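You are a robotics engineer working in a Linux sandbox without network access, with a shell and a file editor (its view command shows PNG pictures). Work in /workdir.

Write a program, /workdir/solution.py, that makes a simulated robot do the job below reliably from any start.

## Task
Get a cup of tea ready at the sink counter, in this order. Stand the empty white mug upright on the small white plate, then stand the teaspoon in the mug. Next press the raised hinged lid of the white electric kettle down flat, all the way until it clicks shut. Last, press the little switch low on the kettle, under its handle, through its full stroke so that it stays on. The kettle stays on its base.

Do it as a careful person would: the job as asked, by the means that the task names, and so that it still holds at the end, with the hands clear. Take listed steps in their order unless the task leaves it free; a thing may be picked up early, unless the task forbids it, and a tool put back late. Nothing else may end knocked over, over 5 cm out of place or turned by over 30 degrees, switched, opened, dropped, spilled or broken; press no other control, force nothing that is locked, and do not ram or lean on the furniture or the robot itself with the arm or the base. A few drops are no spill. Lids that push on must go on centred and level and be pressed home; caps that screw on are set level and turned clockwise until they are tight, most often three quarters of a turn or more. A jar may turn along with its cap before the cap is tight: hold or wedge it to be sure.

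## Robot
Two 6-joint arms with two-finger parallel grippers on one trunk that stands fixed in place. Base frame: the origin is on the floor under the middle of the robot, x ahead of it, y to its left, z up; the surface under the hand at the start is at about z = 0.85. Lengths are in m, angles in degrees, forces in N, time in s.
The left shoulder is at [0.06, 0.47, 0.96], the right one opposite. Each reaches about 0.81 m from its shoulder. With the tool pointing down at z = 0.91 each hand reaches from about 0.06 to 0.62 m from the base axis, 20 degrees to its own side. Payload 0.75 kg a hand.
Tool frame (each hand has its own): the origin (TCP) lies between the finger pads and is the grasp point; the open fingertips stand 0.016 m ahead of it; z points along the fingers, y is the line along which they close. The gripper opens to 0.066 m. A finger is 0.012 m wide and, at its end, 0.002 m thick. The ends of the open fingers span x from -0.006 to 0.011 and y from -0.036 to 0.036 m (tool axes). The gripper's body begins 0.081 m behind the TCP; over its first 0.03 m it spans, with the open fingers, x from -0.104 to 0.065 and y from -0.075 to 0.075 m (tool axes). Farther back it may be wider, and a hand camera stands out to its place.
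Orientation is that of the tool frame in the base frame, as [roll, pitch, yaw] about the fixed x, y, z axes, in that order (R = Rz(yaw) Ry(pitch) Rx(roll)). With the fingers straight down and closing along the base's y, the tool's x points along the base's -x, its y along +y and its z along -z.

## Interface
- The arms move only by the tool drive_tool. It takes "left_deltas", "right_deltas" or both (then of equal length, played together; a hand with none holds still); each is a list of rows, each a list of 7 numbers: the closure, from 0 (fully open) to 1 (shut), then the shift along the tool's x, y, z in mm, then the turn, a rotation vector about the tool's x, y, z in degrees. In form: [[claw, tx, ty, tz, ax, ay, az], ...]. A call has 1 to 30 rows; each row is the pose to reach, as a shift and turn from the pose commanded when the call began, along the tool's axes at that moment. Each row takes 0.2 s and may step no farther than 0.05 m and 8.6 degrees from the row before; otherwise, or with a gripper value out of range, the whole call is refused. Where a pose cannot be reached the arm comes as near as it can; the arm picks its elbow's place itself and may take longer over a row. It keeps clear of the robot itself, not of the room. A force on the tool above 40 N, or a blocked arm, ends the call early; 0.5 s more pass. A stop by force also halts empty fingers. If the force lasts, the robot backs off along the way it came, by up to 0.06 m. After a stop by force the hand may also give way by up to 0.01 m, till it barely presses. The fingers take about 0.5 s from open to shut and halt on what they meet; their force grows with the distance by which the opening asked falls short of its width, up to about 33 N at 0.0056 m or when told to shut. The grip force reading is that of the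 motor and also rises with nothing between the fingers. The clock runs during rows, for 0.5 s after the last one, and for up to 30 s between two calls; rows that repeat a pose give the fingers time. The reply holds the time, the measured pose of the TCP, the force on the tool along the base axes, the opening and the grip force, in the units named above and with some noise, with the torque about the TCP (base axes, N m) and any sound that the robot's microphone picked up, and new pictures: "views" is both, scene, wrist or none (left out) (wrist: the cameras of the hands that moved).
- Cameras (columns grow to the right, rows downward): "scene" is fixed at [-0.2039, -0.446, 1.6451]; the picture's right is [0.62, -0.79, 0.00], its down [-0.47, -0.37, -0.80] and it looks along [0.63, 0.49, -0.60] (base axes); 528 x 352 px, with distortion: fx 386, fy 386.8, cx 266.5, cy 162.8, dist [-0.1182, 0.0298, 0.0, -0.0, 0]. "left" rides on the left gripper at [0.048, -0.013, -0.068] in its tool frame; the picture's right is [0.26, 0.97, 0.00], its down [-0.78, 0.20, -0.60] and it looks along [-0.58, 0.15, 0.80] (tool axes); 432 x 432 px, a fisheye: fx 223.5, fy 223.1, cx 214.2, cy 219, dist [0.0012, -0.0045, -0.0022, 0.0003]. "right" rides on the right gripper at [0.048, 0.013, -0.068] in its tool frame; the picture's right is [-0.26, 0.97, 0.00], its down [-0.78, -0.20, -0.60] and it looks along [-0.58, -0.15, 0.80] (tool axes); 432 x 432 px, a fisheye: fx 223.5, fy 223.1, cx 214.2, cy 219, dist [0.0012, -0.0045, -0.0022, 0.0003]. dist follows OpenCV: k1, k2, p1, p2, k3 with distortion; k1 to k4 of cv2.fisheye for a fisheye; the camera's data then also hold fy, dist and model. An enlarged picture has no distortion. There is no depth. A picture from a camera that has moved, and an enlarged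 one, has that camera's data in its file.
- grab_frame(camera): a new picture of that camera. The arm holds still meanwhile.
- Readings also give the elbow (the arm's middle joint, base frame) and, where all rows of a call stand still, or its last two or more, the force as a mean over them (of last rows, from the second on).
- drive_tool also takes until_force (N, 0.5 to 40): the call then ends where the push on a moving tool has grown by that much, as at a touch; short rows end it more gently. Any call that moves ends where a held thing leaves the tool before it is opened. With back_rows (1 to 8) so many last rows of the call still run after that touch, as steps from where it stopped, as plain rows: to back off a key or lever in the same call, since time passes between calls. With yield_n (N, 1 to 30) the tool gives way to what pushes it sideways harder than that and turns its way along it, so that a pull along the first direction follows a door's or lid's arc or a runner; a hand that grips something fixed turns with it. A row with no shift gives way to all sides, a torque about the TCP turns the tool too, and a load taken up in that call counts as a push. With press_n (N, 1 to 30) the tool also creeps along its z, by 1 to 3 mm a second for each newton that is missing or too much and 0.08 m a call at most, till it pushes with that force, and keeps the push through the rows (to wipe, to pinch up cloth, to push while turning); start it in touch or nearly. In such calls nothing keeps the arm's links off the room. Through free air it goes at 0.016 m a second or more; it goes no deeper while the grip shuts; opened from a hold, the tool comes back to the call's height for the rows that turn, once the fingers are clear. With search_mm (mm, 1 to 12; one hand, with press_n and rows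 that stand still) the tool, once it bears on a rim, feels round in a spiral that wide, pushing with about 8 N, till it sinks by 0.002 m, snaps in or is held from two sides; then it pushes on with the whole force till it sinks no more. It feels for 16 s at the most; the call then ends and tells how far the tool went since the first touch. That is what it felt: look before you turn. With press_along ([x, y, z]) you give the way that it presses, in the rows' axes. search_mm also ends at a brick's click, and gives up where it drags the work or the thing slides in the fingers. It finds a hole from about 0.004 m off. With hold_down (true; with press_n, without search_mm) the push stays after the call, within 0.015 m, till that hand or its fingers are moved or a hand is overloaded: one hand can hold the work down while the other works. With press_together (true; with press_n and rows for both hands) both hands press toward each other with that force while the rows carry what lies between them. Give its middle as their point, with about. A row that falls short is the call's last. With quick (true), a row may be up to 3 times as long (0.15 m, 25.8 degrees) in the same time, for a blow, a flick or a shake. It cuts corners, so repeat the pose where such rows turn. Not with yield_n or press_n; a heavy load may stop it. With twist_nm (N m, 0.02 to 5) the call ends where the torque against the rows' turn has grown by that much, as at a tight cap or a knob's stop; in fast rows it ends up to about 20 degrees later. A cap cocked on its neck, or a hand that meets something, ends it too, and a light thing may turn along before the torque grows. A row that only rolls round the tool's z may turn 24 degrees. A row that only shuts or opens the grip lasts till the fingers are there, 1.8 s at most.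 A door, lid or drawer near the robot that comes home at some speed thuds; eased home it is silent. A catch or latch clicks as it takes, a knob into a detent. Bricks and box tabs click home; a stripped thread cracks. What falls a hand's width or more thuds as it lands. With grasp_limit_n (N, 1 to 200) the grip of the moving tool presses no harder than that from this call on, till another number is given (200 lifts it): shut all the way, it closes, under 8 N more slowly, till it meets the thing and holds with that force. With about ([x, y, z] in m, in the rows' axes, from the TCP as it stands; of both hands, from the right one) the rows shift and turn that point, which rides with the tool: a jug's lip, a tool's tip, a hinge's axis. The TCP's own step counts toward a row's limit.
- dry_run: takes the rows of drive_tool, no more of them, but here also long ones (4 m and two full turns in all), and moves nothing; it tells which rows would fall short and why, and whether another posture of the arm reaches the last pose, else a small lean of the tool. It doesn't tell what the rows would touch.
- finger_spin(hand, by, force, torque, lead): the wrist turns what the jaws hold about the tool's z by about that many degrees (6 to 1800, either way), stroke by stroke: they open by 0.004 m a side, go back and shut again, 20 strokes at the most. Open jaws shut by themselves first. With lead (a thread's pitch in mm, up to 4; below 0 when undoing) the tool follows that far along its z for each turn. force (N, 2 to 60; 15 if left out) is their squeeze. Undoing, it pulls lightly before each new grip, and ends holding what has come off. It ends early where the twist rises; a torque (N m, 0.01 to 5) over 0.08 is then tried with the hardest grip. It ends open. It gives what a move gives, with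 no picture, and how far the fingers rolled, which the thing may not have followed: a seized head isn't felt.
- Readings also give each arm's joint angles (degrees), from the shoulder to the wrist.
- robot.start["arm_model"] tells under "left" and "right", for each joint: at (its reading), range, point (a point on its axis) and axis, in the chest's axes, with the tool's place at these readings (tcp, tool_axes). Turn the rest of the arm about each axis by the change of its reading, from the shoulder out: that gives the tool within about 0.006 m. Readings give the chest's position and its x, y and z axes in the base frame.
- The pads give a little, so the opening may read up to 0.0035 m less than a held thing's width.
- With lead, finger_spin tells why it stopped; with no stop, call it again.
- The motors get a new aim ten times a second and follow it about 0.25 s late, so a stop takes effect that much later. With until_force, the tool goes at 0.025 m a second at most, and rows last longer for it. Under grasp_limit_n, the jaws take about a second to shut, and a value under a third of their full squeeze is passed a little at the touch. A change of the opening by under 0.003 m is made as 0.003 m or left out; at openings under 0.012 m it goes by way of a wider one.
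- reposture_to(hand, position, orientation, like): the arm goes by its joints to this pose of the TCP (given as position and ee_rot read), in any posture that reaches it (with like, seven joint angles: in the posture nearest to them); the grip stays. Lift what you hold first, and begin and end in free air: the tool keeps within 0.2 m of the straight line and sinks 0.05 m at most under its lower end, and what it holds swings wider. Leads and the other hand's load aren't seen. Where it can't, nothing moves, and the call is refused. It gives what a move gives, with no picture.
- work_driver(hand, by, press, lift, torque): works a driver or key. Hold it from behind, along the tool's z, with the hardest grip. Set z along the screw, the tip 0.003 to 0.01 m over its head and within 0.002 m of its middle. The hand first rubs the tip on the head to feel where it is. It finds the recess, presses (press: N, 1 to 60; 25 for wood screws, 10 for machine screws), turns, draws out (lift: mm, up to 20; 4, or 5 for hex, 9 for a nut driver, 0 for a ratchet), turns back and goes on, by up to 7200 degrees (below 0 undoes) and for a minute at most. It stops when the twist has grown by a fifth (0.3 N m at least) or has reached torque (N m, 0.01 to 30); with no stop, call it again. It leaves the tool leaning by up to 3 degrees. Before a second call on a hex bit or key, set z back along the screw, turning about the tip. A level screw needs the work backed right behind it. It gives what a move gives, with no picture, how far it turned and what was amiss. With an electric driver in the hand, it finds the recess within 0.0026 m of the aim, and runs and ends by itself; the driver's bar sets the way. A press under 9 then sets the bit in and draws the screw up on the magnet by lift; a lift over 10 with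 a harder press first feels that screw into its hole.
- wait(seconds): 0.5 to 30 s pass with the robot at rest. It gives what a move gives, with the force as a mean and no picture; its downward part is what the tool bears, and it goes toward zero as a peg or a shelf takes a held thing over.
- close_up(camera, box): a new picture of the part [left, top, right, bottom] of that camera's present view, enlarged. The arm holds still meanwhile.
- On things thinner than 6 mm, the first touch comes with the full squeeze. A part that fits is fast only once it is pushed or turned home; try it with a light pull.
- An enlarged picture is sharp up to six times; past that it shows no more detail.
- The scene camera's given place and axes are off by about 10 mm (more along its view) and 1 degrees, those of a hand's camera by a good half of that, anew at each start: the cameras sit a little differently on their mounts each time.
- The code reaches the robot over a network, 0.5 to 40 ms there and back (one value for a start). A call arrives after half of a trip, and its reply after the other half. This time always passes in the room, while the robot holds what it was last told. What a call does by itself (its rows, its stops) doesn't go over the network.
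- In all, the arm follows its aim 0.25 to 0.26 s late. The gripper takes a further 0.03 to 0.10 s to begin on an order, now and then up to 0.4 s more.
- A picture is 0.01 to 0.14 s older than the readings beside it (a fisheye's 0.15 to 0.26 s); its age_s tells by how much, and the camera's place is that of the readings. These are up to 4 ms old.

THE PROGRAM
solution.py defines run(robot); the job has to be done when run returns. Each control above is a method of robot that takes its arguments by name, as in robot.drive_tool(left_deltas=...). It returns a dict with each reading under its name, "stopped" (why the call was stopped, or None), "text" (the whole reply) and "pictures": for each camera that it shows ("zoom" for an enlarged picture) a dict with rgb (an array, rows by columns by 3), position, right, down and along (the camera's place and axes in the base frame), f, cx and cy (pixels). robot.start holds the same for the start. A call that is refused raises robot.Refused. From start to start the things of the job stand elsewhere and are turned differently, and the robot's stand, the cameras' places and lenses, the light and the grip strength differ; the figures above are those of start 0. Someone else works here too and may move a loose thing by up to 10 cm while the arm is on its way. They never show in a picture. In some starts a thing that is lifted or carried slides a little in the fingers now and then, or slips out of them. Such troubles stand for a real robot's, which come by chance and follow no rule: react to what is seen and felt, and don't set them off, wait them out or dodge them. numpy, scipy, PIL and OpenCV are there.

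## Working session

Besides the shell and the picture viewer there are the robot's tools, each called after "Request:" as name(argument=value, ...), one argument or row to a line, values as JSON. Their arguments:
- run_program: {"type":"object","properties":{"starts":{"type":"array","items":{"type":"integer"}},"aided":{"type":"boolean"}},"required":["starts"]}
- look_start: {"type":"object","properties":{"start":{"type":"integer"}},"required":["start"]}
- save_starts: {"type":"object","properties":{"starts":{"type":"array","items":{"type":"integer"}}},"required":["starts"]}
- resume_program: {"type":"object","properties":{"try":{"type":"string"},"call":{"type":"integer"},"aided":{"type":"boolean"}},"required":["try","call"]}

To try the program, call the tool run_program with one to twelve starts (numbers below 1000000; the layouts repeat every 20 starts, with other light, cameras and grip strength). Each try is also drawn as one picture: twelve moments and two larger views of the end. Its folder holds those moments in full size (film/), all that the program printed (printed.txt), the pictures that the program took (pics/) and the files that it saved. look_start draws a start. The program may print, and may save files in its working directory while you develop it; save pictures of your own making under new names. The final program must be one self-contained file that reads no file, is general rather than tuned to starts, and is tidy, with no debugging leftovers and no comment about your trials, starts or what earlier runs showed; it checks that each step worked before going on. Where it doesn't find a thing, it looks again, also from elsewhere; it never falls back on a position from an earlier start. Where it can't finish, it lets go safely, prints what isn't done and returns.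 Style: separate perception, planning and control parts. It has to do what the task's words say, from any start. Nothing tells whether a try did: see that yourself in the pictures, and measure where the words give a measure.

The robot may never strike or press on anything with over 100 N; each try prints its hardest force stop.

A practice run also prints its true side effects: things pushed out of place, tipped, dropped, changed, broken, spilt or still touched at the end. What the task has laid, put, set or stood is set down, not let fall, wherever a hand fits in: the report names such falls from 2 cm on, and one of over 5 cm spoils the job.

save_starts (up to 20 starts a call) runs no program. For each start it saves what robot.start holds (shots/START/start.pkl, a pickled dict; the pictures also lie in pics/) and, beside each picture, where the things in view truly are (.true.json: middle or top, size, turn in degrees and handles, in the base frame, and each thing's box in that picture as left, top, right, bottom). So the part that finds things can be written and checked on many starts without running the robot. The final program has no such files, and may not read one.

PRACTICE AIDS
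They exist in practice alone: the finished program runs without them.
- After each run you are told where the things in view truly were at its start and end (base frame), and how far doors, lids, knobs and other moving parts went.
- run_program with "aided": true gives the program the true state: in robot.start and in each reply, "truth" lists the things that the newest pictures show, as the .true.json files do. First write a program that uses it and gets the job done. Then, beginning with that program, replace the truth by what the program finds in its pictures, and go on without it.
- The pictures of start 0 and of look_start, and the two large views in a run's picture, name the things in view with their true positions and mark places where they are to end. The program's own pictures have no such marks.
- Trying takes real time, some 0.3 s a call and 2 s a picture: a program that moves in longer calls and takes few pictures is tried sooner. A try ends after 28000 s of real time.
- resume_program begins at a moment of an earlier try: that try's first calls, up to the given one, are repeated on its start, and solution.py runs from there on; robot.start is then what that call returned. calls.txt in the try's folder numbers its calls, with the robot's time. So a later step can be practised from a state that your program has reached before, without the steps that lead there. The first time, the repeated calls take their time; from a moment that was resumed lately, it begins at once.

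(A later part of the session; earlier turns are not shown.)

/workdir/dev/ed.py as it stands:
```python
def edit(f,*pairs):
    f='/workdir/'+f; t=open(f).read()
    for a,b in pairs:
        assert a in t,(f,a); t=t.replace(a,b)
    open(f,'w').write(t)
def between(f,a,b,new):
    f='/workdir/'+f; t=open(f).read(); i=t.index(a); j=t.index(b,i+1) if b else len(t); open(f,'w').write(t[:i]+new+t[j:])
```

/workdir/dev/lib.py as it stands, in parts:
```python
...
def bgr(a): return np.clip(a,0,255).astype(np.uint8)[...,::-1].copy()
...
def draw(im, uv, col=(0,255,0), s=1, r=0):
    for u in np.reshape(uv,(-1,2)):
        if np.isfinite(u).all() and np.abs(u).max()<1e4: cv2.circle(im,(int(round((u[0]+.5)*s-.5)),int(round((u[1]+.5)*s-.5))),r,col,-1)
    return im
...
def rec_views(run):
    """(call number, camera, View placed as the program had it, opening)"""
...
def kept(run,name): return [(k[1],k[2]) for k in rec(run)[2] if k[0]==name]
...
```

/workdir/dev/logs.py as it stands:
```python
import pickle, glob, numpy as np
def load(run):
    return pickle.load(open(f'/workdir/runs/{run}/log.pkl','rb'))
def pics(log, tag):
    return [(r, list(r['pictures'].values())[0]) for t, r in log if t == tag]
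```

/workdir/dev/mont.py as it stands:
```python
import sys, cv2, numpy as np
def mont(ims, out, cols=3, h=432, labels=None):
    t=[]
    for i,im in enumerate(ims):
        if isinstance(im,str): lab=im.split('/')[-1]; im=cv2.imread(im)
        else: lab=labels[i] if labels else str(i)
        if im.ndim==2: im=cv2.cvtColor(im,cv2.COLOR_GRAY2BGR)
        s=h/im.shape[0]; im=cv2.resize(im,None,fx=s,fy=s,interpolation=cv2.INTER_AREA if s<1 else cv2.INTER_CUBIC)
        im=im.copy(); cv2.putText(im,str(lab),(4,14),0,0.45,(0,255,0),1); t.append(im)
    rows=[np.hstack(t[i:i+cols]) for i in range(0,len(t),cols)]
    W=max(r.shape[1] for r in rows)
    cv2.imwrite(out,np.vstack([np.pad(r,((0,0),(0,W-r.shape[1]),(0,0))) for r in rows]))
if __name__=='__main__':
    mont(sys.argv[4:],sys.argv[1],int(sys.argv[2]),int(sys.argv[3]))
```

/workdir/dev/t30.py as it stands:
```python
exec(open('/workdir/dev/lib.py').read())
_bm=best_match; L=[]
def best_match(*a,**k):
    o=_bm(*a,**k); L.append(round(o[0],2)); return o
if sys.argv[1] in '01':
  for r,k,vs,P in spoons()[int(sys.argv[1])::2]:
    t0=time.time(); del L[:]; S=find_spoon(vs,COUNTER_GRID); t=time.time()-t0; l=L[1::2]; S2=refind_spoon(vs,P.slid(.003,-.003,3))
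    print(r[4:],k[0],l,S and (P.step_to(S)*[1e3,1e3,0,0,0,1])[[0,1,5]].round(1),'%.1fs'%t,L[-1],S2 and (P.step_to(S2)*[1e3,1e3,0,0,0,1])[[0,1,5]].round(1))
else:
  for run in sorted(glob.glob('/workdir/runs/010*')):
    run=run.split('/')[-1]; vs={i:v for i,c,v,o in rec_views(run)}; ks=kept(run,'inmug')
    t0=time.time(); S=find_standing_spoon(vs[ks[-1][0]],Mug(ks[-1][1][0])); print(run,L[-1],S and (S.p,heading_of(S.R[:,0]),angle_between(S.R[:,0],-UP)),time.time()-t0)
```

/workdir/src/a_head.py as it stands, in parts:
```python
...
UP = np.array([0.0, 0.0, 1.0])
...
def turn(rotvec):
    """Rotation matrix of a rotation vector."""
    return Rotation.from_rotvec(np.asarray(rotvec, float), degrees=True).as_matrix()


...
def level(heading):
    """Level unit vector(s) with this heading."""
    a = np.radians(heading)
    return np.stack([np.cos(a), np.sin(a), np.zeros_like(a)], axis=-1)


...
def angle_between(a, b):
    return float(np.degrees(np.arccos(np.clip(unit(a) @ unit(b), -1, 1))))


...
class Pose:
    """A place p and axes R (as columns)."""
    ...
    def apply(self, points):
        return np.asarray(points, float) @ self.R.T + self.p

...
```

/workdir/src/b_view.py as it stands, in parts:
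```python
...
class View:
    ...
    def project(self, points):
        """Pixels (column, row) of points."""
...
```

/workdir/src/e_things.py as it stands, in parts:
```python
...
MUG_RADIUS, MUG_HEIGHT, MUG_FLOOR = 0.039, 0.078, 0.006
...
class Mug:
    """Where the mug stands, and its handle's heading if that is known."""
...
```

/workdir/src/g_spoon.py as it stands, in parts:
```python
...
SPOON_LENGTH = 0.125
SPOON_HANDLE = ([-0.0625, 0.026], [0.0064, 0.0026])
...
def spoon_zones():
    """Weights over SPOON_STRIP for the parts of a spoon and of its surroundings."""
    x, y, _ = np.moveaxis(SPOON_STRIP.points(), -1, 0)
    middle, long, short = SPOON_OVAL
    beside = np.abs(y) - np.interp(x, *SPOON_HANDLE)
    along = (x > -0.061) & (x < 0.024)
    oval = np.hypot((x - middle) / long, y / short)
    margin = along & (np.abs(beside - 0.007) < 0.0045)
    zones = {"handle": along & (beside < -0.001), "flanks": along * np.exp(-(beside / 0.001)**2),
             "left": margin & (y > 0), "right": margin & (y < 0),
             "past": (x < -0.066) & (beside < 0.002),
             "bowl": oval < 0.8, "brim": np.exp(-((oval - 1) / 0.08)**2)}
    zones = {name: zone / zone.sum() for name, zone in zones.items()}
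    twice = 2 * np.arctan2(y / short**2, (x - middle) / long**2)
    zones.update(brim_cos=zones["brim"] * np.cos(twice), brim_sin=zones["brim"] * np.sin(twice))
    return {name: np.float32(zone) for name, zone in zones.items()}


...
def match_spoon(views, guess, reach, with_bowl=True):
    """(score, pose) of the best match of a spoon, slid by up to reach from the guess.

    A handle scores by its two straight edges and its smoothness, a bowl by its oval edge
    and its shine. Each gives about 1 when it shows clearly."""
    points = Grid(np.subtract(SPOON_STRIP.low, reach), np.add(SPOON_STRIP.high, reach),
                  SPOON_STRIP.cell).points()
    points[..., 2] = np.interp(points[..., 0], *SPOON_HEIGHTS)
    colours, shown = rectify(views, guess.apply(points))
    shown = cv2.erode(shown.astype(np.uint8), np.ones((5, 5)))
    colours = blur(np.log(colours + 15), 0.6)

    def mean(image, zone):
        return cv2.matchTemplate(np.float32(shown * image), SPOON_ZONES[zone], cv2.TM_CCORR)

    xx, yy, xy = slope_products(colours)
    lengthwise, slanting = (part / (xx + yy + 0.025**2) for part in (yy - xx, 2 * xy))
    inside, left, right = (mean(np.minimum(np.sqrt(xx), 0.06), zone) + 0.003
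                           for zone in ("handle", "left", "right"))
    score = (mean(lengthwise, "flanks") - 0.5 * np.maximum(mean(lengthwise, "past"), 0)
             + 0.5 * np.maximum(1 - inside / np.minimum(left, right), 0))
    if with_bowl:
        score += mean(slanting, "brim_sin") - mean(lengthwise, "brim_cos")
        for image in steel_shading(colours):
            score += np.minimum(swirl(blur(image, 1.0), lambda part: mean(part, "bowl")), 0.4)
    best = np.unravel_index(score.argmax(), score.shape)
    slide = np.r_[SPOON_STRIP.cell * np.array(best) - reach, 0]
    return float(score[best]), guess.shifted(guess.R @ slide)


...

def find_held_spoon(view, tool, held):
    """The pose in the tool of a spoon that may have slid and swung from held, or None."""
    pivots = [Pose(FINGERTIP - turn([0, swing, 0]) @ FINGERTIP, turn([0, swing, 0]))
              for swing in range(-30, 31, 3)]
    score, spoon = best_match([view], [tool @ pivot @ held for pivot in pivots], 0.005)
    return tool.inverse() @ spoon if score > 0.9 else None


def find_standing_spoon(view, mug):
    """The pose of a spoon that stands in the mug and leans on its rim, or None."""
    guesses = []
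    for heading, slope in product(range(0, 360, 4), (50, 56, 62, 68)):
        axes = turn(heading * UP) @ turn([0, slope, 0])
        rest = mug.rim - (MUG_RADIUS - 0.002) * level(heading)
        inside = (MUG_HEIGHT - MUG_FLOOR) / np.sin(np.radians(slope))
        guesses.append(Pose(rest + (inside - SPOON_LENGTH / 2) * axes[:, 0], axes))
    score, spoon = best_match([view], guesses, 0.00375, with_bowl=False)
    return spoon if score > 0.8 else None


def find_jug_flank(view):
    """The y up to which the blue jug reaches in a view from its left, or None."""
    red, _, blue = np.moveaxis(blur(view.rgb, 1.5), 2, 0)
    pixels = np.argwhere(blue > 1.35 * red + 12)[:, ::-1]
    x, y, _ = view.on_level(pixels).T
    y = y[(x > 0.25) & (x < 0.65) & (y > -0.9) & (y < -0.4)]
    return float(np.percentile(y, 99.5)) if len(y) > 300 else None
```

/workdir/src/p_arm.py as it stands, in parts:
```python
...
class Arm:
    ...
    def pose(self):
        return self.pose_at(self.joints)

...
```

```bash
cd /workdir && awk '/stand_spoon/,/shut_lid/' runs/011_start10/notes.txt | cut -c1-150; echo; awk '/stand_spoon/,/shut_lid/' runs/011_start1/notes.txt | cut -c1-150; echo; awk '/stand_spoon/,/shut_lid/' runs/011_start19/notes.txt | cut -c1-150 | head -24;  awk '/stand_spoon/,/shut_lid/' runs/011_start15/notes.txt | cut -c1-150
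```

```text
[153] > stand_spoon_in_mug
[153] > stand_mug_on_plate
[154]     match 0.80 [-28, -10, -3, 0, 0, -152]
[154] find_standing_spoon P[338.8, -157.4, 906.5]h28z[0.68, 0.36, 0.64]
[154] > shut_lid

[73] > stand_spoon_in_mug
[73] > stand_mug_on_plate
[74]     match 0.45 [-23, -28, 8, -11, -8, -108]
[74] find_standing_spoon None
[74]     match 1.86 [0, 0, 0, 0, 0, 0]
[74] refind_spoon P[436.8, -332.9, 850.0]h-152z[0.0, 0.0, 1.0]
[74] pick right m0.57 skew 16 pitch 0 [20.0, 23.0, 96.0, -0.0, 61.0, 156.0]
[82]   sight r 283 [-2, -5, 3, 1, 1, -2] tip [470, -318, 918] open 65.9
[82]     match 2.08 [-3, -2, 0, 0, 0, 1]
[82] refind_spoon P[433.5, -334.7, 850.0]h-151z[0.0, 0.0, 1.0]
[88]   sight r 210 [0, 0, 0, 0, 0, 0] tip [469, -314, 885] open 65.9
[88]     match 2.04 [-1, 1, 0, 0, 0, 0]
[88] refind_spoon P[432.9, -333.6, 850.0]h-151z[0.0, 0.0, 1.0]
[94]   sight r 103 [0, 0, 0, 0, 0, 0] tip [469, -315, 859] open 34.0
[99] press 4.7 1.7/6 1.4/10 1.3/13
[107]   sight r 47 [5, -2, -2, 0, 1, 1] tip [359, -56, 1068] open 11.8
[107]   rim mug  [0.82]
[107] find_mug Mug[362.5, -100.6, 856.0] None
[107]     match 0.78 [1, 0, 5, -3, 0, 0]
[107] find_held_spoon None
[110]   sight r 63 [-9, 4, 0, -1, -1, -1] tip [352, -51, 1050] open 11.8
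[110]   rim mug  [0.79]
[110] find_mug Mug[355.3, -97.4, 856.0] None
[110]     match 0.84 [0, 0, -1, 0, 0, 0]
[110] find_held_spoon None
[117] press 114.6 112.2/6 109.5/5 106.5/6
[127]   rim plate [355.6, -99.4, 850.0] [1.0, 0.94, 0.0]
[127]   rim mug  [0.65, 0.97, 0.0]
[127] find_mug Mug[357.1, -97.8, 856.0] 85.0
[127] > stand_mug_on_plate
[128]     match 1.13 [-16, 26, 4, 10, -9, 92]
[128] find_standing_spoon P[357.4, -71.5, 913.4]h-88z[0.03, -0.88, 0.47]
[128] > shut_lid

[144] > stand_spoon_in_mug
[144] > stand_mug_on_plate
[145]     match 0.54 [-24, -13, -3, 0, 0, -136]
[145] find_standing_spoon None
[145]     match 2.45 [0, -1, 0, 0, 0, 0]
[145] refind_spoon P[389.0, -342.9, 850.0]h-23z[0.0, 0.0, 1.0]
[145] pick right m0.80 skew 0 pitch 0 [25.0, 6.0, 122.0, -0.0, 52.0, 48.0]
[152]   sight r 246 [3, 1, 1, 0, 0, 0] tip [352, -328, 915] open 66.0
[152]     match 1.96 [2, 1, 0, 0, 0, -1]
[152] refind_spoon P[390.7, -342.3, 850.0]h-24z[0.0, 0.0, 1.0]
[157]   sight r 186 [0, 0, 0, 0, 0, 0] tip [354, -326, 884] open 66.0
[157]     match 1.90 [2, -2, 0, 0, 0, 0]
[157] refind_spoon P[392.4, -344.4, 850.0]h-24z[0.0, 0.0, 1.0]
[162]   sight r 75 [0, 0, 0, 0, 0, 0] tip [353, -327, 859] open 34.1
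[168] press 3.8 1.4/8 -0.7/12 -0.8/17 -0.9/20
[177]   sight r 54 [1, 0, -2, 0, 0, -1] tip [368, -137, 1066] open 11.8
[177]   rim mug  [0.12]
[177] find_mug None
[177] > recover the mug is not where it was
[190]   rim plate [360.4, -178.7, 850.0] [0.8, 0.81, 0.02]
[190]   rim mug  [1.0, 1.0, 0.02]
[190] find_mug Mug[361.9, -180.6, 856.0] 75.0
[190] > stand_mug_on_plate
[191]     match 0.56 [-35, -11, 1, -8, -1, -160]
[113] > stand_spoon_in_mug
[113] > stand_mug_on_plate
[114]     match 0.48 [-35, -27, 14, -19, -10, -123]
[114] find_standing_spoon None
[114]     match 2.13 [0, 0, 0, 0, 0, 0]
[114] refind_spoon P[501.3, -315.1, 850.0]h138z[0.0, 0.0, 1.0]
[114] pick right m0.80 skew 0 pitch 0 [16.0, 32.0, 81.0, 0.0, 67.0, -122.0]
[122]   sight r 310 [4, 5, 0, -1, 0, 0] tip [538, -335, 915] open 66.0
[122]     match 1.86 [-2, 2, 0, 0, 0, 1]
[122] refind_spoon P[499.4, -313.5, 850.0]h139z[0.0, 0.0, 1.0]
[129]   sight r 210 [0, 0, 0, 0, 0, 0] tip [530, -340, 885] open 66.0
[129]     match 2.21 [0, 0, 0, 0, 0, 0]
[129] refind_spoon P[499.4, -313.5, 850.0]h139z[0.0, 0.0, 1.0]
[134]   sight r 98 [0, 0, 1, 0, 0, 0] tip [530, -341, 861] open 34.0
[140] press 4.9 2.3/6 1.0/11 0.9/16 0.9/14
[149]   sight r 165 [-3, -4, -5, 0, 0, 1] tip [393, -173, 1063] open 11.8
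[149]   rim mug  [0.65]
[149] find_mug Mug[353.4, -173.5, 856.0] 5.0
[149]     match 0.72 [-11, 3, 13, -3, 24, 0]
[149] find_held_spoon None
[152]   sight r 185 [0, 0, 0, 0, 0, 0] tip [398, -168, 1051] open 11.8
[152]   rim mug  [0.69]
[152] find_mug Mug[353.8, -173.2, 856.0] 5.0
[152]     match 0.64 [-13, 4, 13, -3, 27, 0]
[152] find_held_spoon None
[157] press 112.5 110.7/8 110.8/8
[168]   rim plate [350.9, -174.0, 850.0] [0.93, 0.93, 0.0]
[168]   rim mug  [0.97, 0.97, 0.0]
[168] find_mug Mug[354.4, -172.3, 856.0] 225.0
[168] > stand_mug_on_plate
[169]     match 0.93 [13, 5, 7, 1, -18, 4]
[169] find_standing_spoon P[384.1, -167.8, 916.0]h-176z[-0.92, -0.06, 0.37]
[169] > shut_lid
```

```bash
cd /workdir && cat > dev/t34.py <<'E'
exec(open('/workdir/dev/lib.py').read())
ims=[];lab=[]
for a in sys.argv[1:]:
    run,ii=a.split(':'); vs={i:v for i,c,v,o in rec_views(run)}
    for i in ii.split(','): ims.append(bgr(vs[int(i)].rgb)); lab.append(run[4:]+':'+i)
mont(ims,'/workdir/view/a.png',3 if len(ims)!=4 and len(ims)<7 else 4,480 if len(ims)<7 else 400,lab)
E
rm -f view/a.png; python dev/t34.py 011_start1:107,110 011_start19:177 011_start15:149,152 011_start10:154
```

```text
(no output)
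```

View /workdir/view/a.png

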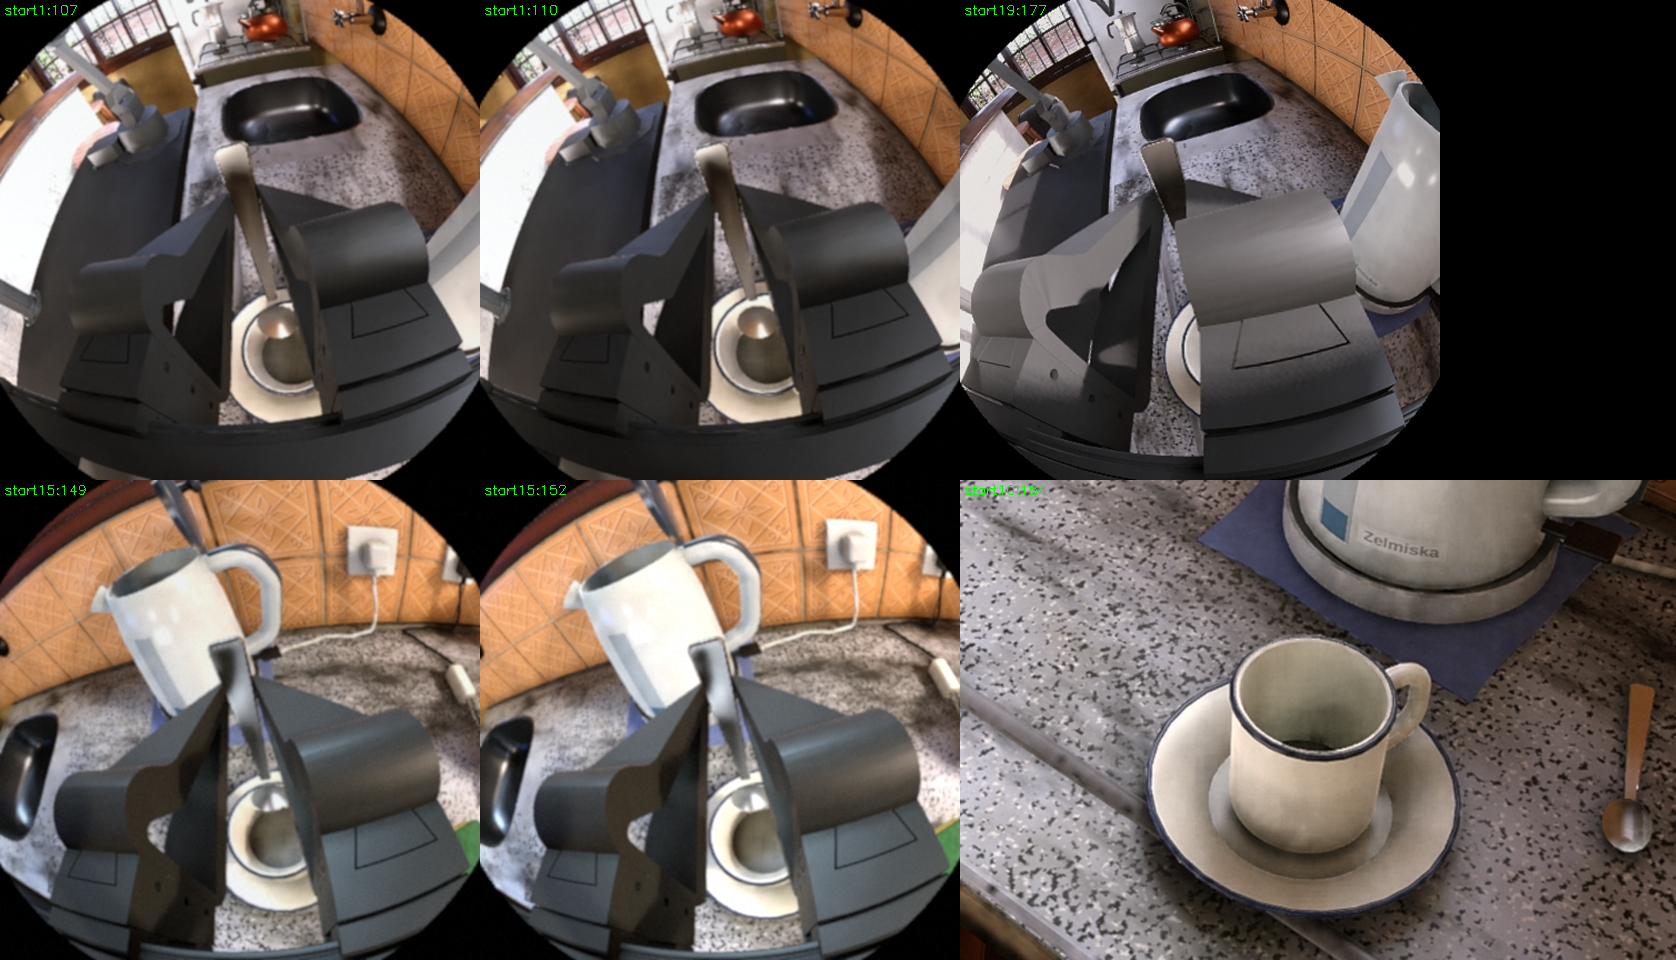

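```bash
cd /workdir && grep -h "held P" runs/009*/notes.txt runs/01[01]*/notes.txt | sed 's/.*moved//' | awk -F'[][]' '{print $2, $3}' | awk -F, '{ if ($1*$1+$2*$2+$3*$3>16 || $4*$4+$5*$5>25) print }' | head -20; python - <<'E'
exec(open('dev/ed.py').read())
between('src/g_spoon.py','def find_held_spoon','def find_standing_spoon','')
edit('src/g_spoon.py',('''    zones = {"handle": along & (beside < -0.001), "flanks": along * np.exp(-(beside / 0.001)**2),
             "left": margin & (y > 0), "right": margin & (y < 0),
''','''    flanks = along * np.exp(-(beside / 0.001)**2)
    zones = {"handle": along & (beside < -0.001), "left": margin & (y > 0), "right": margin & (y < 0),
             "left_edge": flanks * (y > 0), "right_edge": flanks * (y < 0),
'''),('''    score = (mean(lengthwise, "flanks") - 0.5 * np.maximum(mean(lengthwise, "past"), 0)
             + 0.5 * np.maximum(1 - inside / np.minimum(left, right), 0))
    if with_bowl:
''','''    left_edge, right_edge, past = (mean(lengthwise, zone) for zone in ("left_edge", "right_edge", "past"))
    score = np.minimum(left_edge, right_edge) - 0.5 * np.maximum(past, 0)
    if with_bowl:
        score += 0.5 * np.maximum(1 - inside / np.minimum(left, right), 0)
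'''))
E
cat >> dev/t30.py <<'E'
if sys.argv[1]=='m':
  for run in sorted(glob.glob('/workdir/runs/01[1-9]*')):
    notes=open(run+'/notes.txt').read().split('\n'); run=run.split('/')[-1]; vs={i:v for i,c,v,o in rec_views(run)}
    for l in notes:
        if 'find_mug Mug' in l: foot=np.array(eval(l.split('Mug')[1].split(']')[0]+']'))/1000
        if 'find_standing' in l:
            i=int(l[1:].split(']')[0]); find_standing_spoon(vs[i],Mug(foot)); print(run,i,L[-1],l[26:50])
E
export OMP_NUM_THREADS=1; (python dev/t30.py 0 > /tmp/o0 & python dev/t30.py 1 > /tmp/o1; wait); cat /tmp/o0 /tmp/o1; python dev/t30.py m
```

```text
-5.0, 0.3, 3.5, -1.2, -2.5, 0.0  0.88 1
6.0, 2.7, 1.1, -0.7, 0.4, 0.0  0.96 1
7.8, 2.0, 5.8, 5.4, 1.1, -0.0  0.95 1
-4.2, 3.4, 4.5, -4.2, -5.0, 0.0  0.9 1
-0.2, 0.8, 4.2, -2.9, -0.2, -0.0  0.98 1
1.0, -1.9, 4.6, -3.6, -0.7, -0.0  0.96 1
-5.2, 1.0, 2.5, -2.5, -3.3, 0.0  0.85 19
5.0, 1.7, 1.3, -0.2, -0.9, 0.0  0.96 1
-1.3, -4.1, 2.4, 1.7, -0.9, -0.0  1.0 1
-2.7, 5.3, 4.5, -4.1, -5.7, 0.0  0.9 1
start0 s [1.45, 1.71, 1.45, 1.46, 1.44, 1.27, 1.16, 0.95, 1.17, 1.17] [ 0.6  0.5 -1.1] 12.5s 1.73 [-0.2  0.8 -1. ]
start5 s [2.4] [ 0.3 -0.3  0.2] 1.4s 2.44 [0.3 0.6 0. ]
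start2 s [1.83, 1.36, 1.38, 1.18, 1.12, 1.17, 1.33, 1.08, 1.13, 1.34] [ 0.2  1.3 -0.6] 12.3s 1.87 [ 0.1  0.5 -0. ]
start1 s [1.5, 1.52, 1.56, 1.49, 1.45, 1.22, 1.85, 1.14, 1.43, 0.87] [ 0.7 -0.3  0.8] 12.2s 1.8 [ 0.2 -0.2  0. ]
start3 s [2.5] [ 0.9 -0.6  1.2] 1.1s 2.46 [ 0.1 -0.4  1. ]
start4 s [2.24] [1.5 0.2 2.6] 1.3s 2.2 [0.5 0.1 3. ]
start7 s [2.4] [ 0.1 -0.5  1. ] 1.3s 2.39 [0.4 0.  1. ]
start8 s [2.4] [ 0.6 -0.4 -0.1] 1.3s 2.44 [ 0.5  0.  -0. ]
start10 s [1.43, 2.29] [-1.5  0.  -0.7] 2.5s 2.35 [-0.8 -0.5 -0. ]
start10 s [1.43, 1.52, 1.44, 2.25] [-0.3 -0.4  0.5] 5.1s 2.26 [ 0.3  0.6 -0. ]
start15 s [1.67, 2.25] [ 1.4 -0.3 -1.2] 2.7s 2.16 [ 2.  -0.4 -2. ]
start19 s [2.5] [ 0.2 -0.1  0.6] 1.4s 2.38 [0.6 0.8 0. ]
start0 h [1.52, 1.23, 1.16, 1.3, 1.69, 1.23, 1.08, 0.86, 1.01, 0.89] [ 1.2 -0.9 -0.9] 11.9s 1.71 [ 2.2 -2.1  0. ]
start5 h [1.35, 2.0] [ 0.5 -0.8 -0.2] 2.5s 2.05 [ 0.4 -0.6  0. ]
start2 h [1.07, 1.68, 1.03, 0.92, 0.86, 1.08, 1.41, 0.91, 1.5, 0.97] [-0.4  0.1  0.8] 11.8s 1.73 [ 0.1  0.5 -0. ]
start1 h [1.37, 2.16] [ 0.9 -1.1 -0.2] 2.6s 2.12 [ 0.1 -0.3  1. ]
start3 h [2.04] [ 0.4  0.1 -0.9] 1.2s 1.95 [ 0.  -0.4  0. ]
start4 h [1.67, 1.07, 1.97] [0.8 0.8 1.2] 3.7s 1.99 [0.6 0.1 0. ]
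start7 h [1.99] [-0.7 -0.7  0.4] 1.3s 1.95 [-0.2 -1.   0. ]
start8 h [1.89, 0.96, 1.06, 1.01, 1.02, 0.87, 0.98] [ 0.5 -0.2  1.2] 8.2s 1.9 [0.4 0.  1. ]
start10 h [1.67, 1.23, 0.89, 1.19, 0.93, 1.39, 0.78, 0.69, 1.36, 1.08] [-0.8 -0.3  1.3] 11.9s 1.69 [ 0.4 -0.   1. ]
start10 h [1.34, 1.37, 1.3, 1.66, 1.05, 0.87, 0.81, 1.51, 1.33, 0.91] [0.2 0.2 0.5] 11.8s 1.69 [-0.9 -0.8  1. ]
start15 h [1.33, 2.27] [-0.  -0.7  0.5] 2.4s 2.29 [ 0.2 -0.5 -0. ]
start19 h [1.26, 1.29, 2.25] [ 0.5 -1.1  0.1] 3.6s 2.34 [ 0.  -0.4  0. ]
010_start1 0.26 None 1.7021212577819824
010_start10 0.34 None 1.6897790431976318
010_start15 0.26 None 1.7432308197021484
010_start19 0.79 None 1.7968347072601318
010_start3 0.83 (array([ 0.371, -0.009,  0.907]), -160.00000000000003, 40.00000000000001) 1.6822645664215088
010_start4 0.63 None 1.6792168617248535
010_start7 0.81 (array([ 0.377, -0.013,  0.913]), -164.00000000000003, 28.000000000000007) 1.7337586879730225
010_start8 0.68 None 1.697397232055664
011_start1 74 0.21 one
011_start1 128 0.77 P[357.4, -71.5, 913.4]h-
011_start10 154 0.43 P[338.8, -157.4, 906.5]h
011_start15 114 0.28 None
011_start15 169 0.65 P[384.1, -167.8, 916.0]h
011_start19 145 0.53 None
011_start19 191 0.48 None
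011_start19 236 0.47 None
011_start19 287 0.49 None
011_start19 332 0.43 None
011_start19 380 0.49 None
```

```bash
cd /workdir && cat > dev/t35.py <<'E'
exec(open('/workdir/dev/lib.py').read())
def cases():
  for run in sorted(glob.glob('/workdir/runs/010*')):
    run=run.split('/')[-1]; vs={i:v for i,c,v,o in rec_views(run)}; ks=kept(run,'inmug'); yield run,vs[ks[-1][0]],Mug(ks[-1][1][0])
  for run in sorted(glob.glob('/workdir/runs/011*')):
    notes=open(run+'/notes.txt').read().split('\n'); run=run.split('/')[-1]; vs={i:v for i,c,v,o in rec_views(run)}
    for l in notes:
        if 'find_mug Mug' in l: foot=np.array(eval(l.split('Mug')[1].split(']')[0]+']'))/1000
        if 'find_standing' in l:
            i=int(l[1:].split(']')[0])
            if i<200: yield run,vs[i],Mug(foot)
if __name__=='__main__':
  _bm=best_match; L=[]
  def best_match(*a,**k):
    o=_bm(*a,**k); L.append(o); return o
  ims=[];lab=[]
  for run,v,m in cases():
    find_standing_spoon(v,m); s,P=L[-1]; im=bgr(v.rgb)
    x=np.linspace(-.0625,.024,20); w=np.interp(x,*SPOON_HANDLE)
    for sg in (1,-1): draw(im,v.project(P.apply(np.c_[x,sg*w,0*x+.003])),r=2,col=(0,0,255))
    c=v.project(m.rim).astype(int); ims.append(im[max(c[1]-220,0):c[1]+140,c[0]-170:c[0]+170]); lab.append(run[4:]+' %.2f'%s)
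  mont(ims,'/workdir/view/a.png',5,300,lab)
E
rm -f view/a.png; python dev/t35.py
```

```text
(no output)
```

View /workdir/view/a.png

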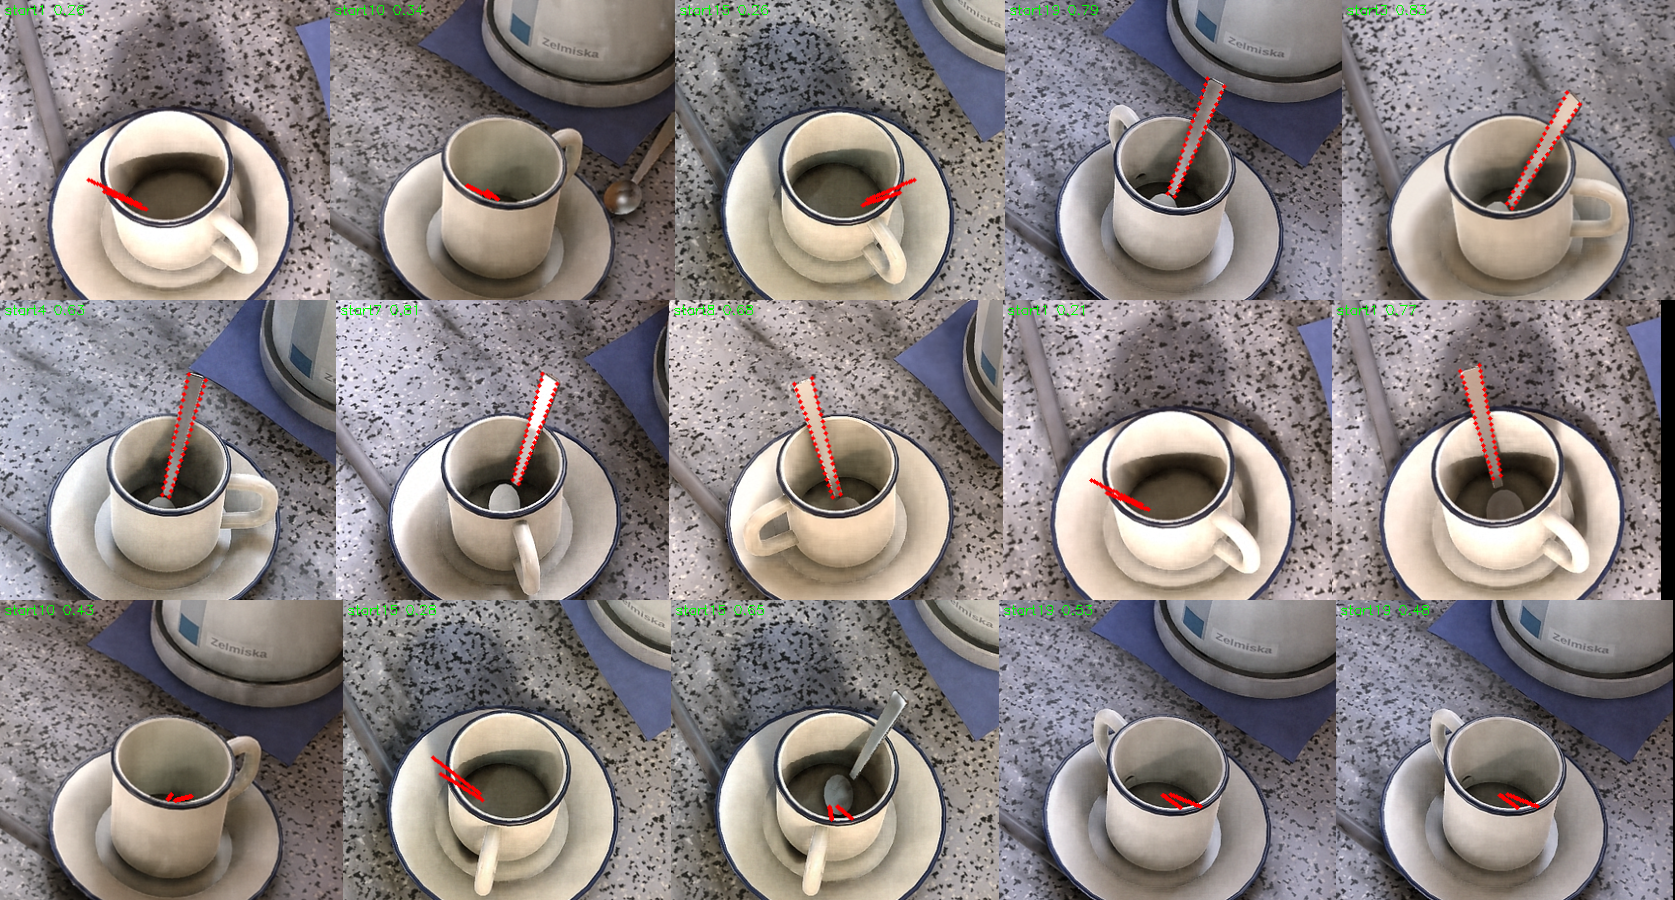

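```bash
cd /workdir && python - <<'E'
exec(open('dev/ed.py').read())
between('src/g_spoon.py','def find_standing_spoon','def find_jug_flank','''def find_standing_spoon(views, mug):
    """The pose of a spoon that stands in the mug and leans on its rim, or None."""
    guesses = []
    for heading, slope in product(range(0, 360, 3), (50, 56, 62, 68)):
        axes = turn(heading * UP) @ turn([0, slope, 0])
        rest = mug.rim - (MUG_RADIUS - 0.002) * level(heading)
        inside = (MUG_HEIGHT - MUG_FLOOR) / np.sin(np.radians(slope))
        if angle_between(axes[:, 2], views[0].pose.p - rest) < 62:
            guesses.append(Pose(rest + (inside - SPOON_LENGTH / 2) * axes[:, 0], axes))
    score, spoon = best_match(views, guesses, 0.00375, with_bowl=False) if guesses else (0.0, None)
    return spoon if score > 0.4 else None


''')
edit('dev/t35.py',('find_standing_spoon(v,m)','find_standing_spoon([v],m)'))
E
rm -f view/a.png; python dev/t35.py
```

```text
(no output)
```

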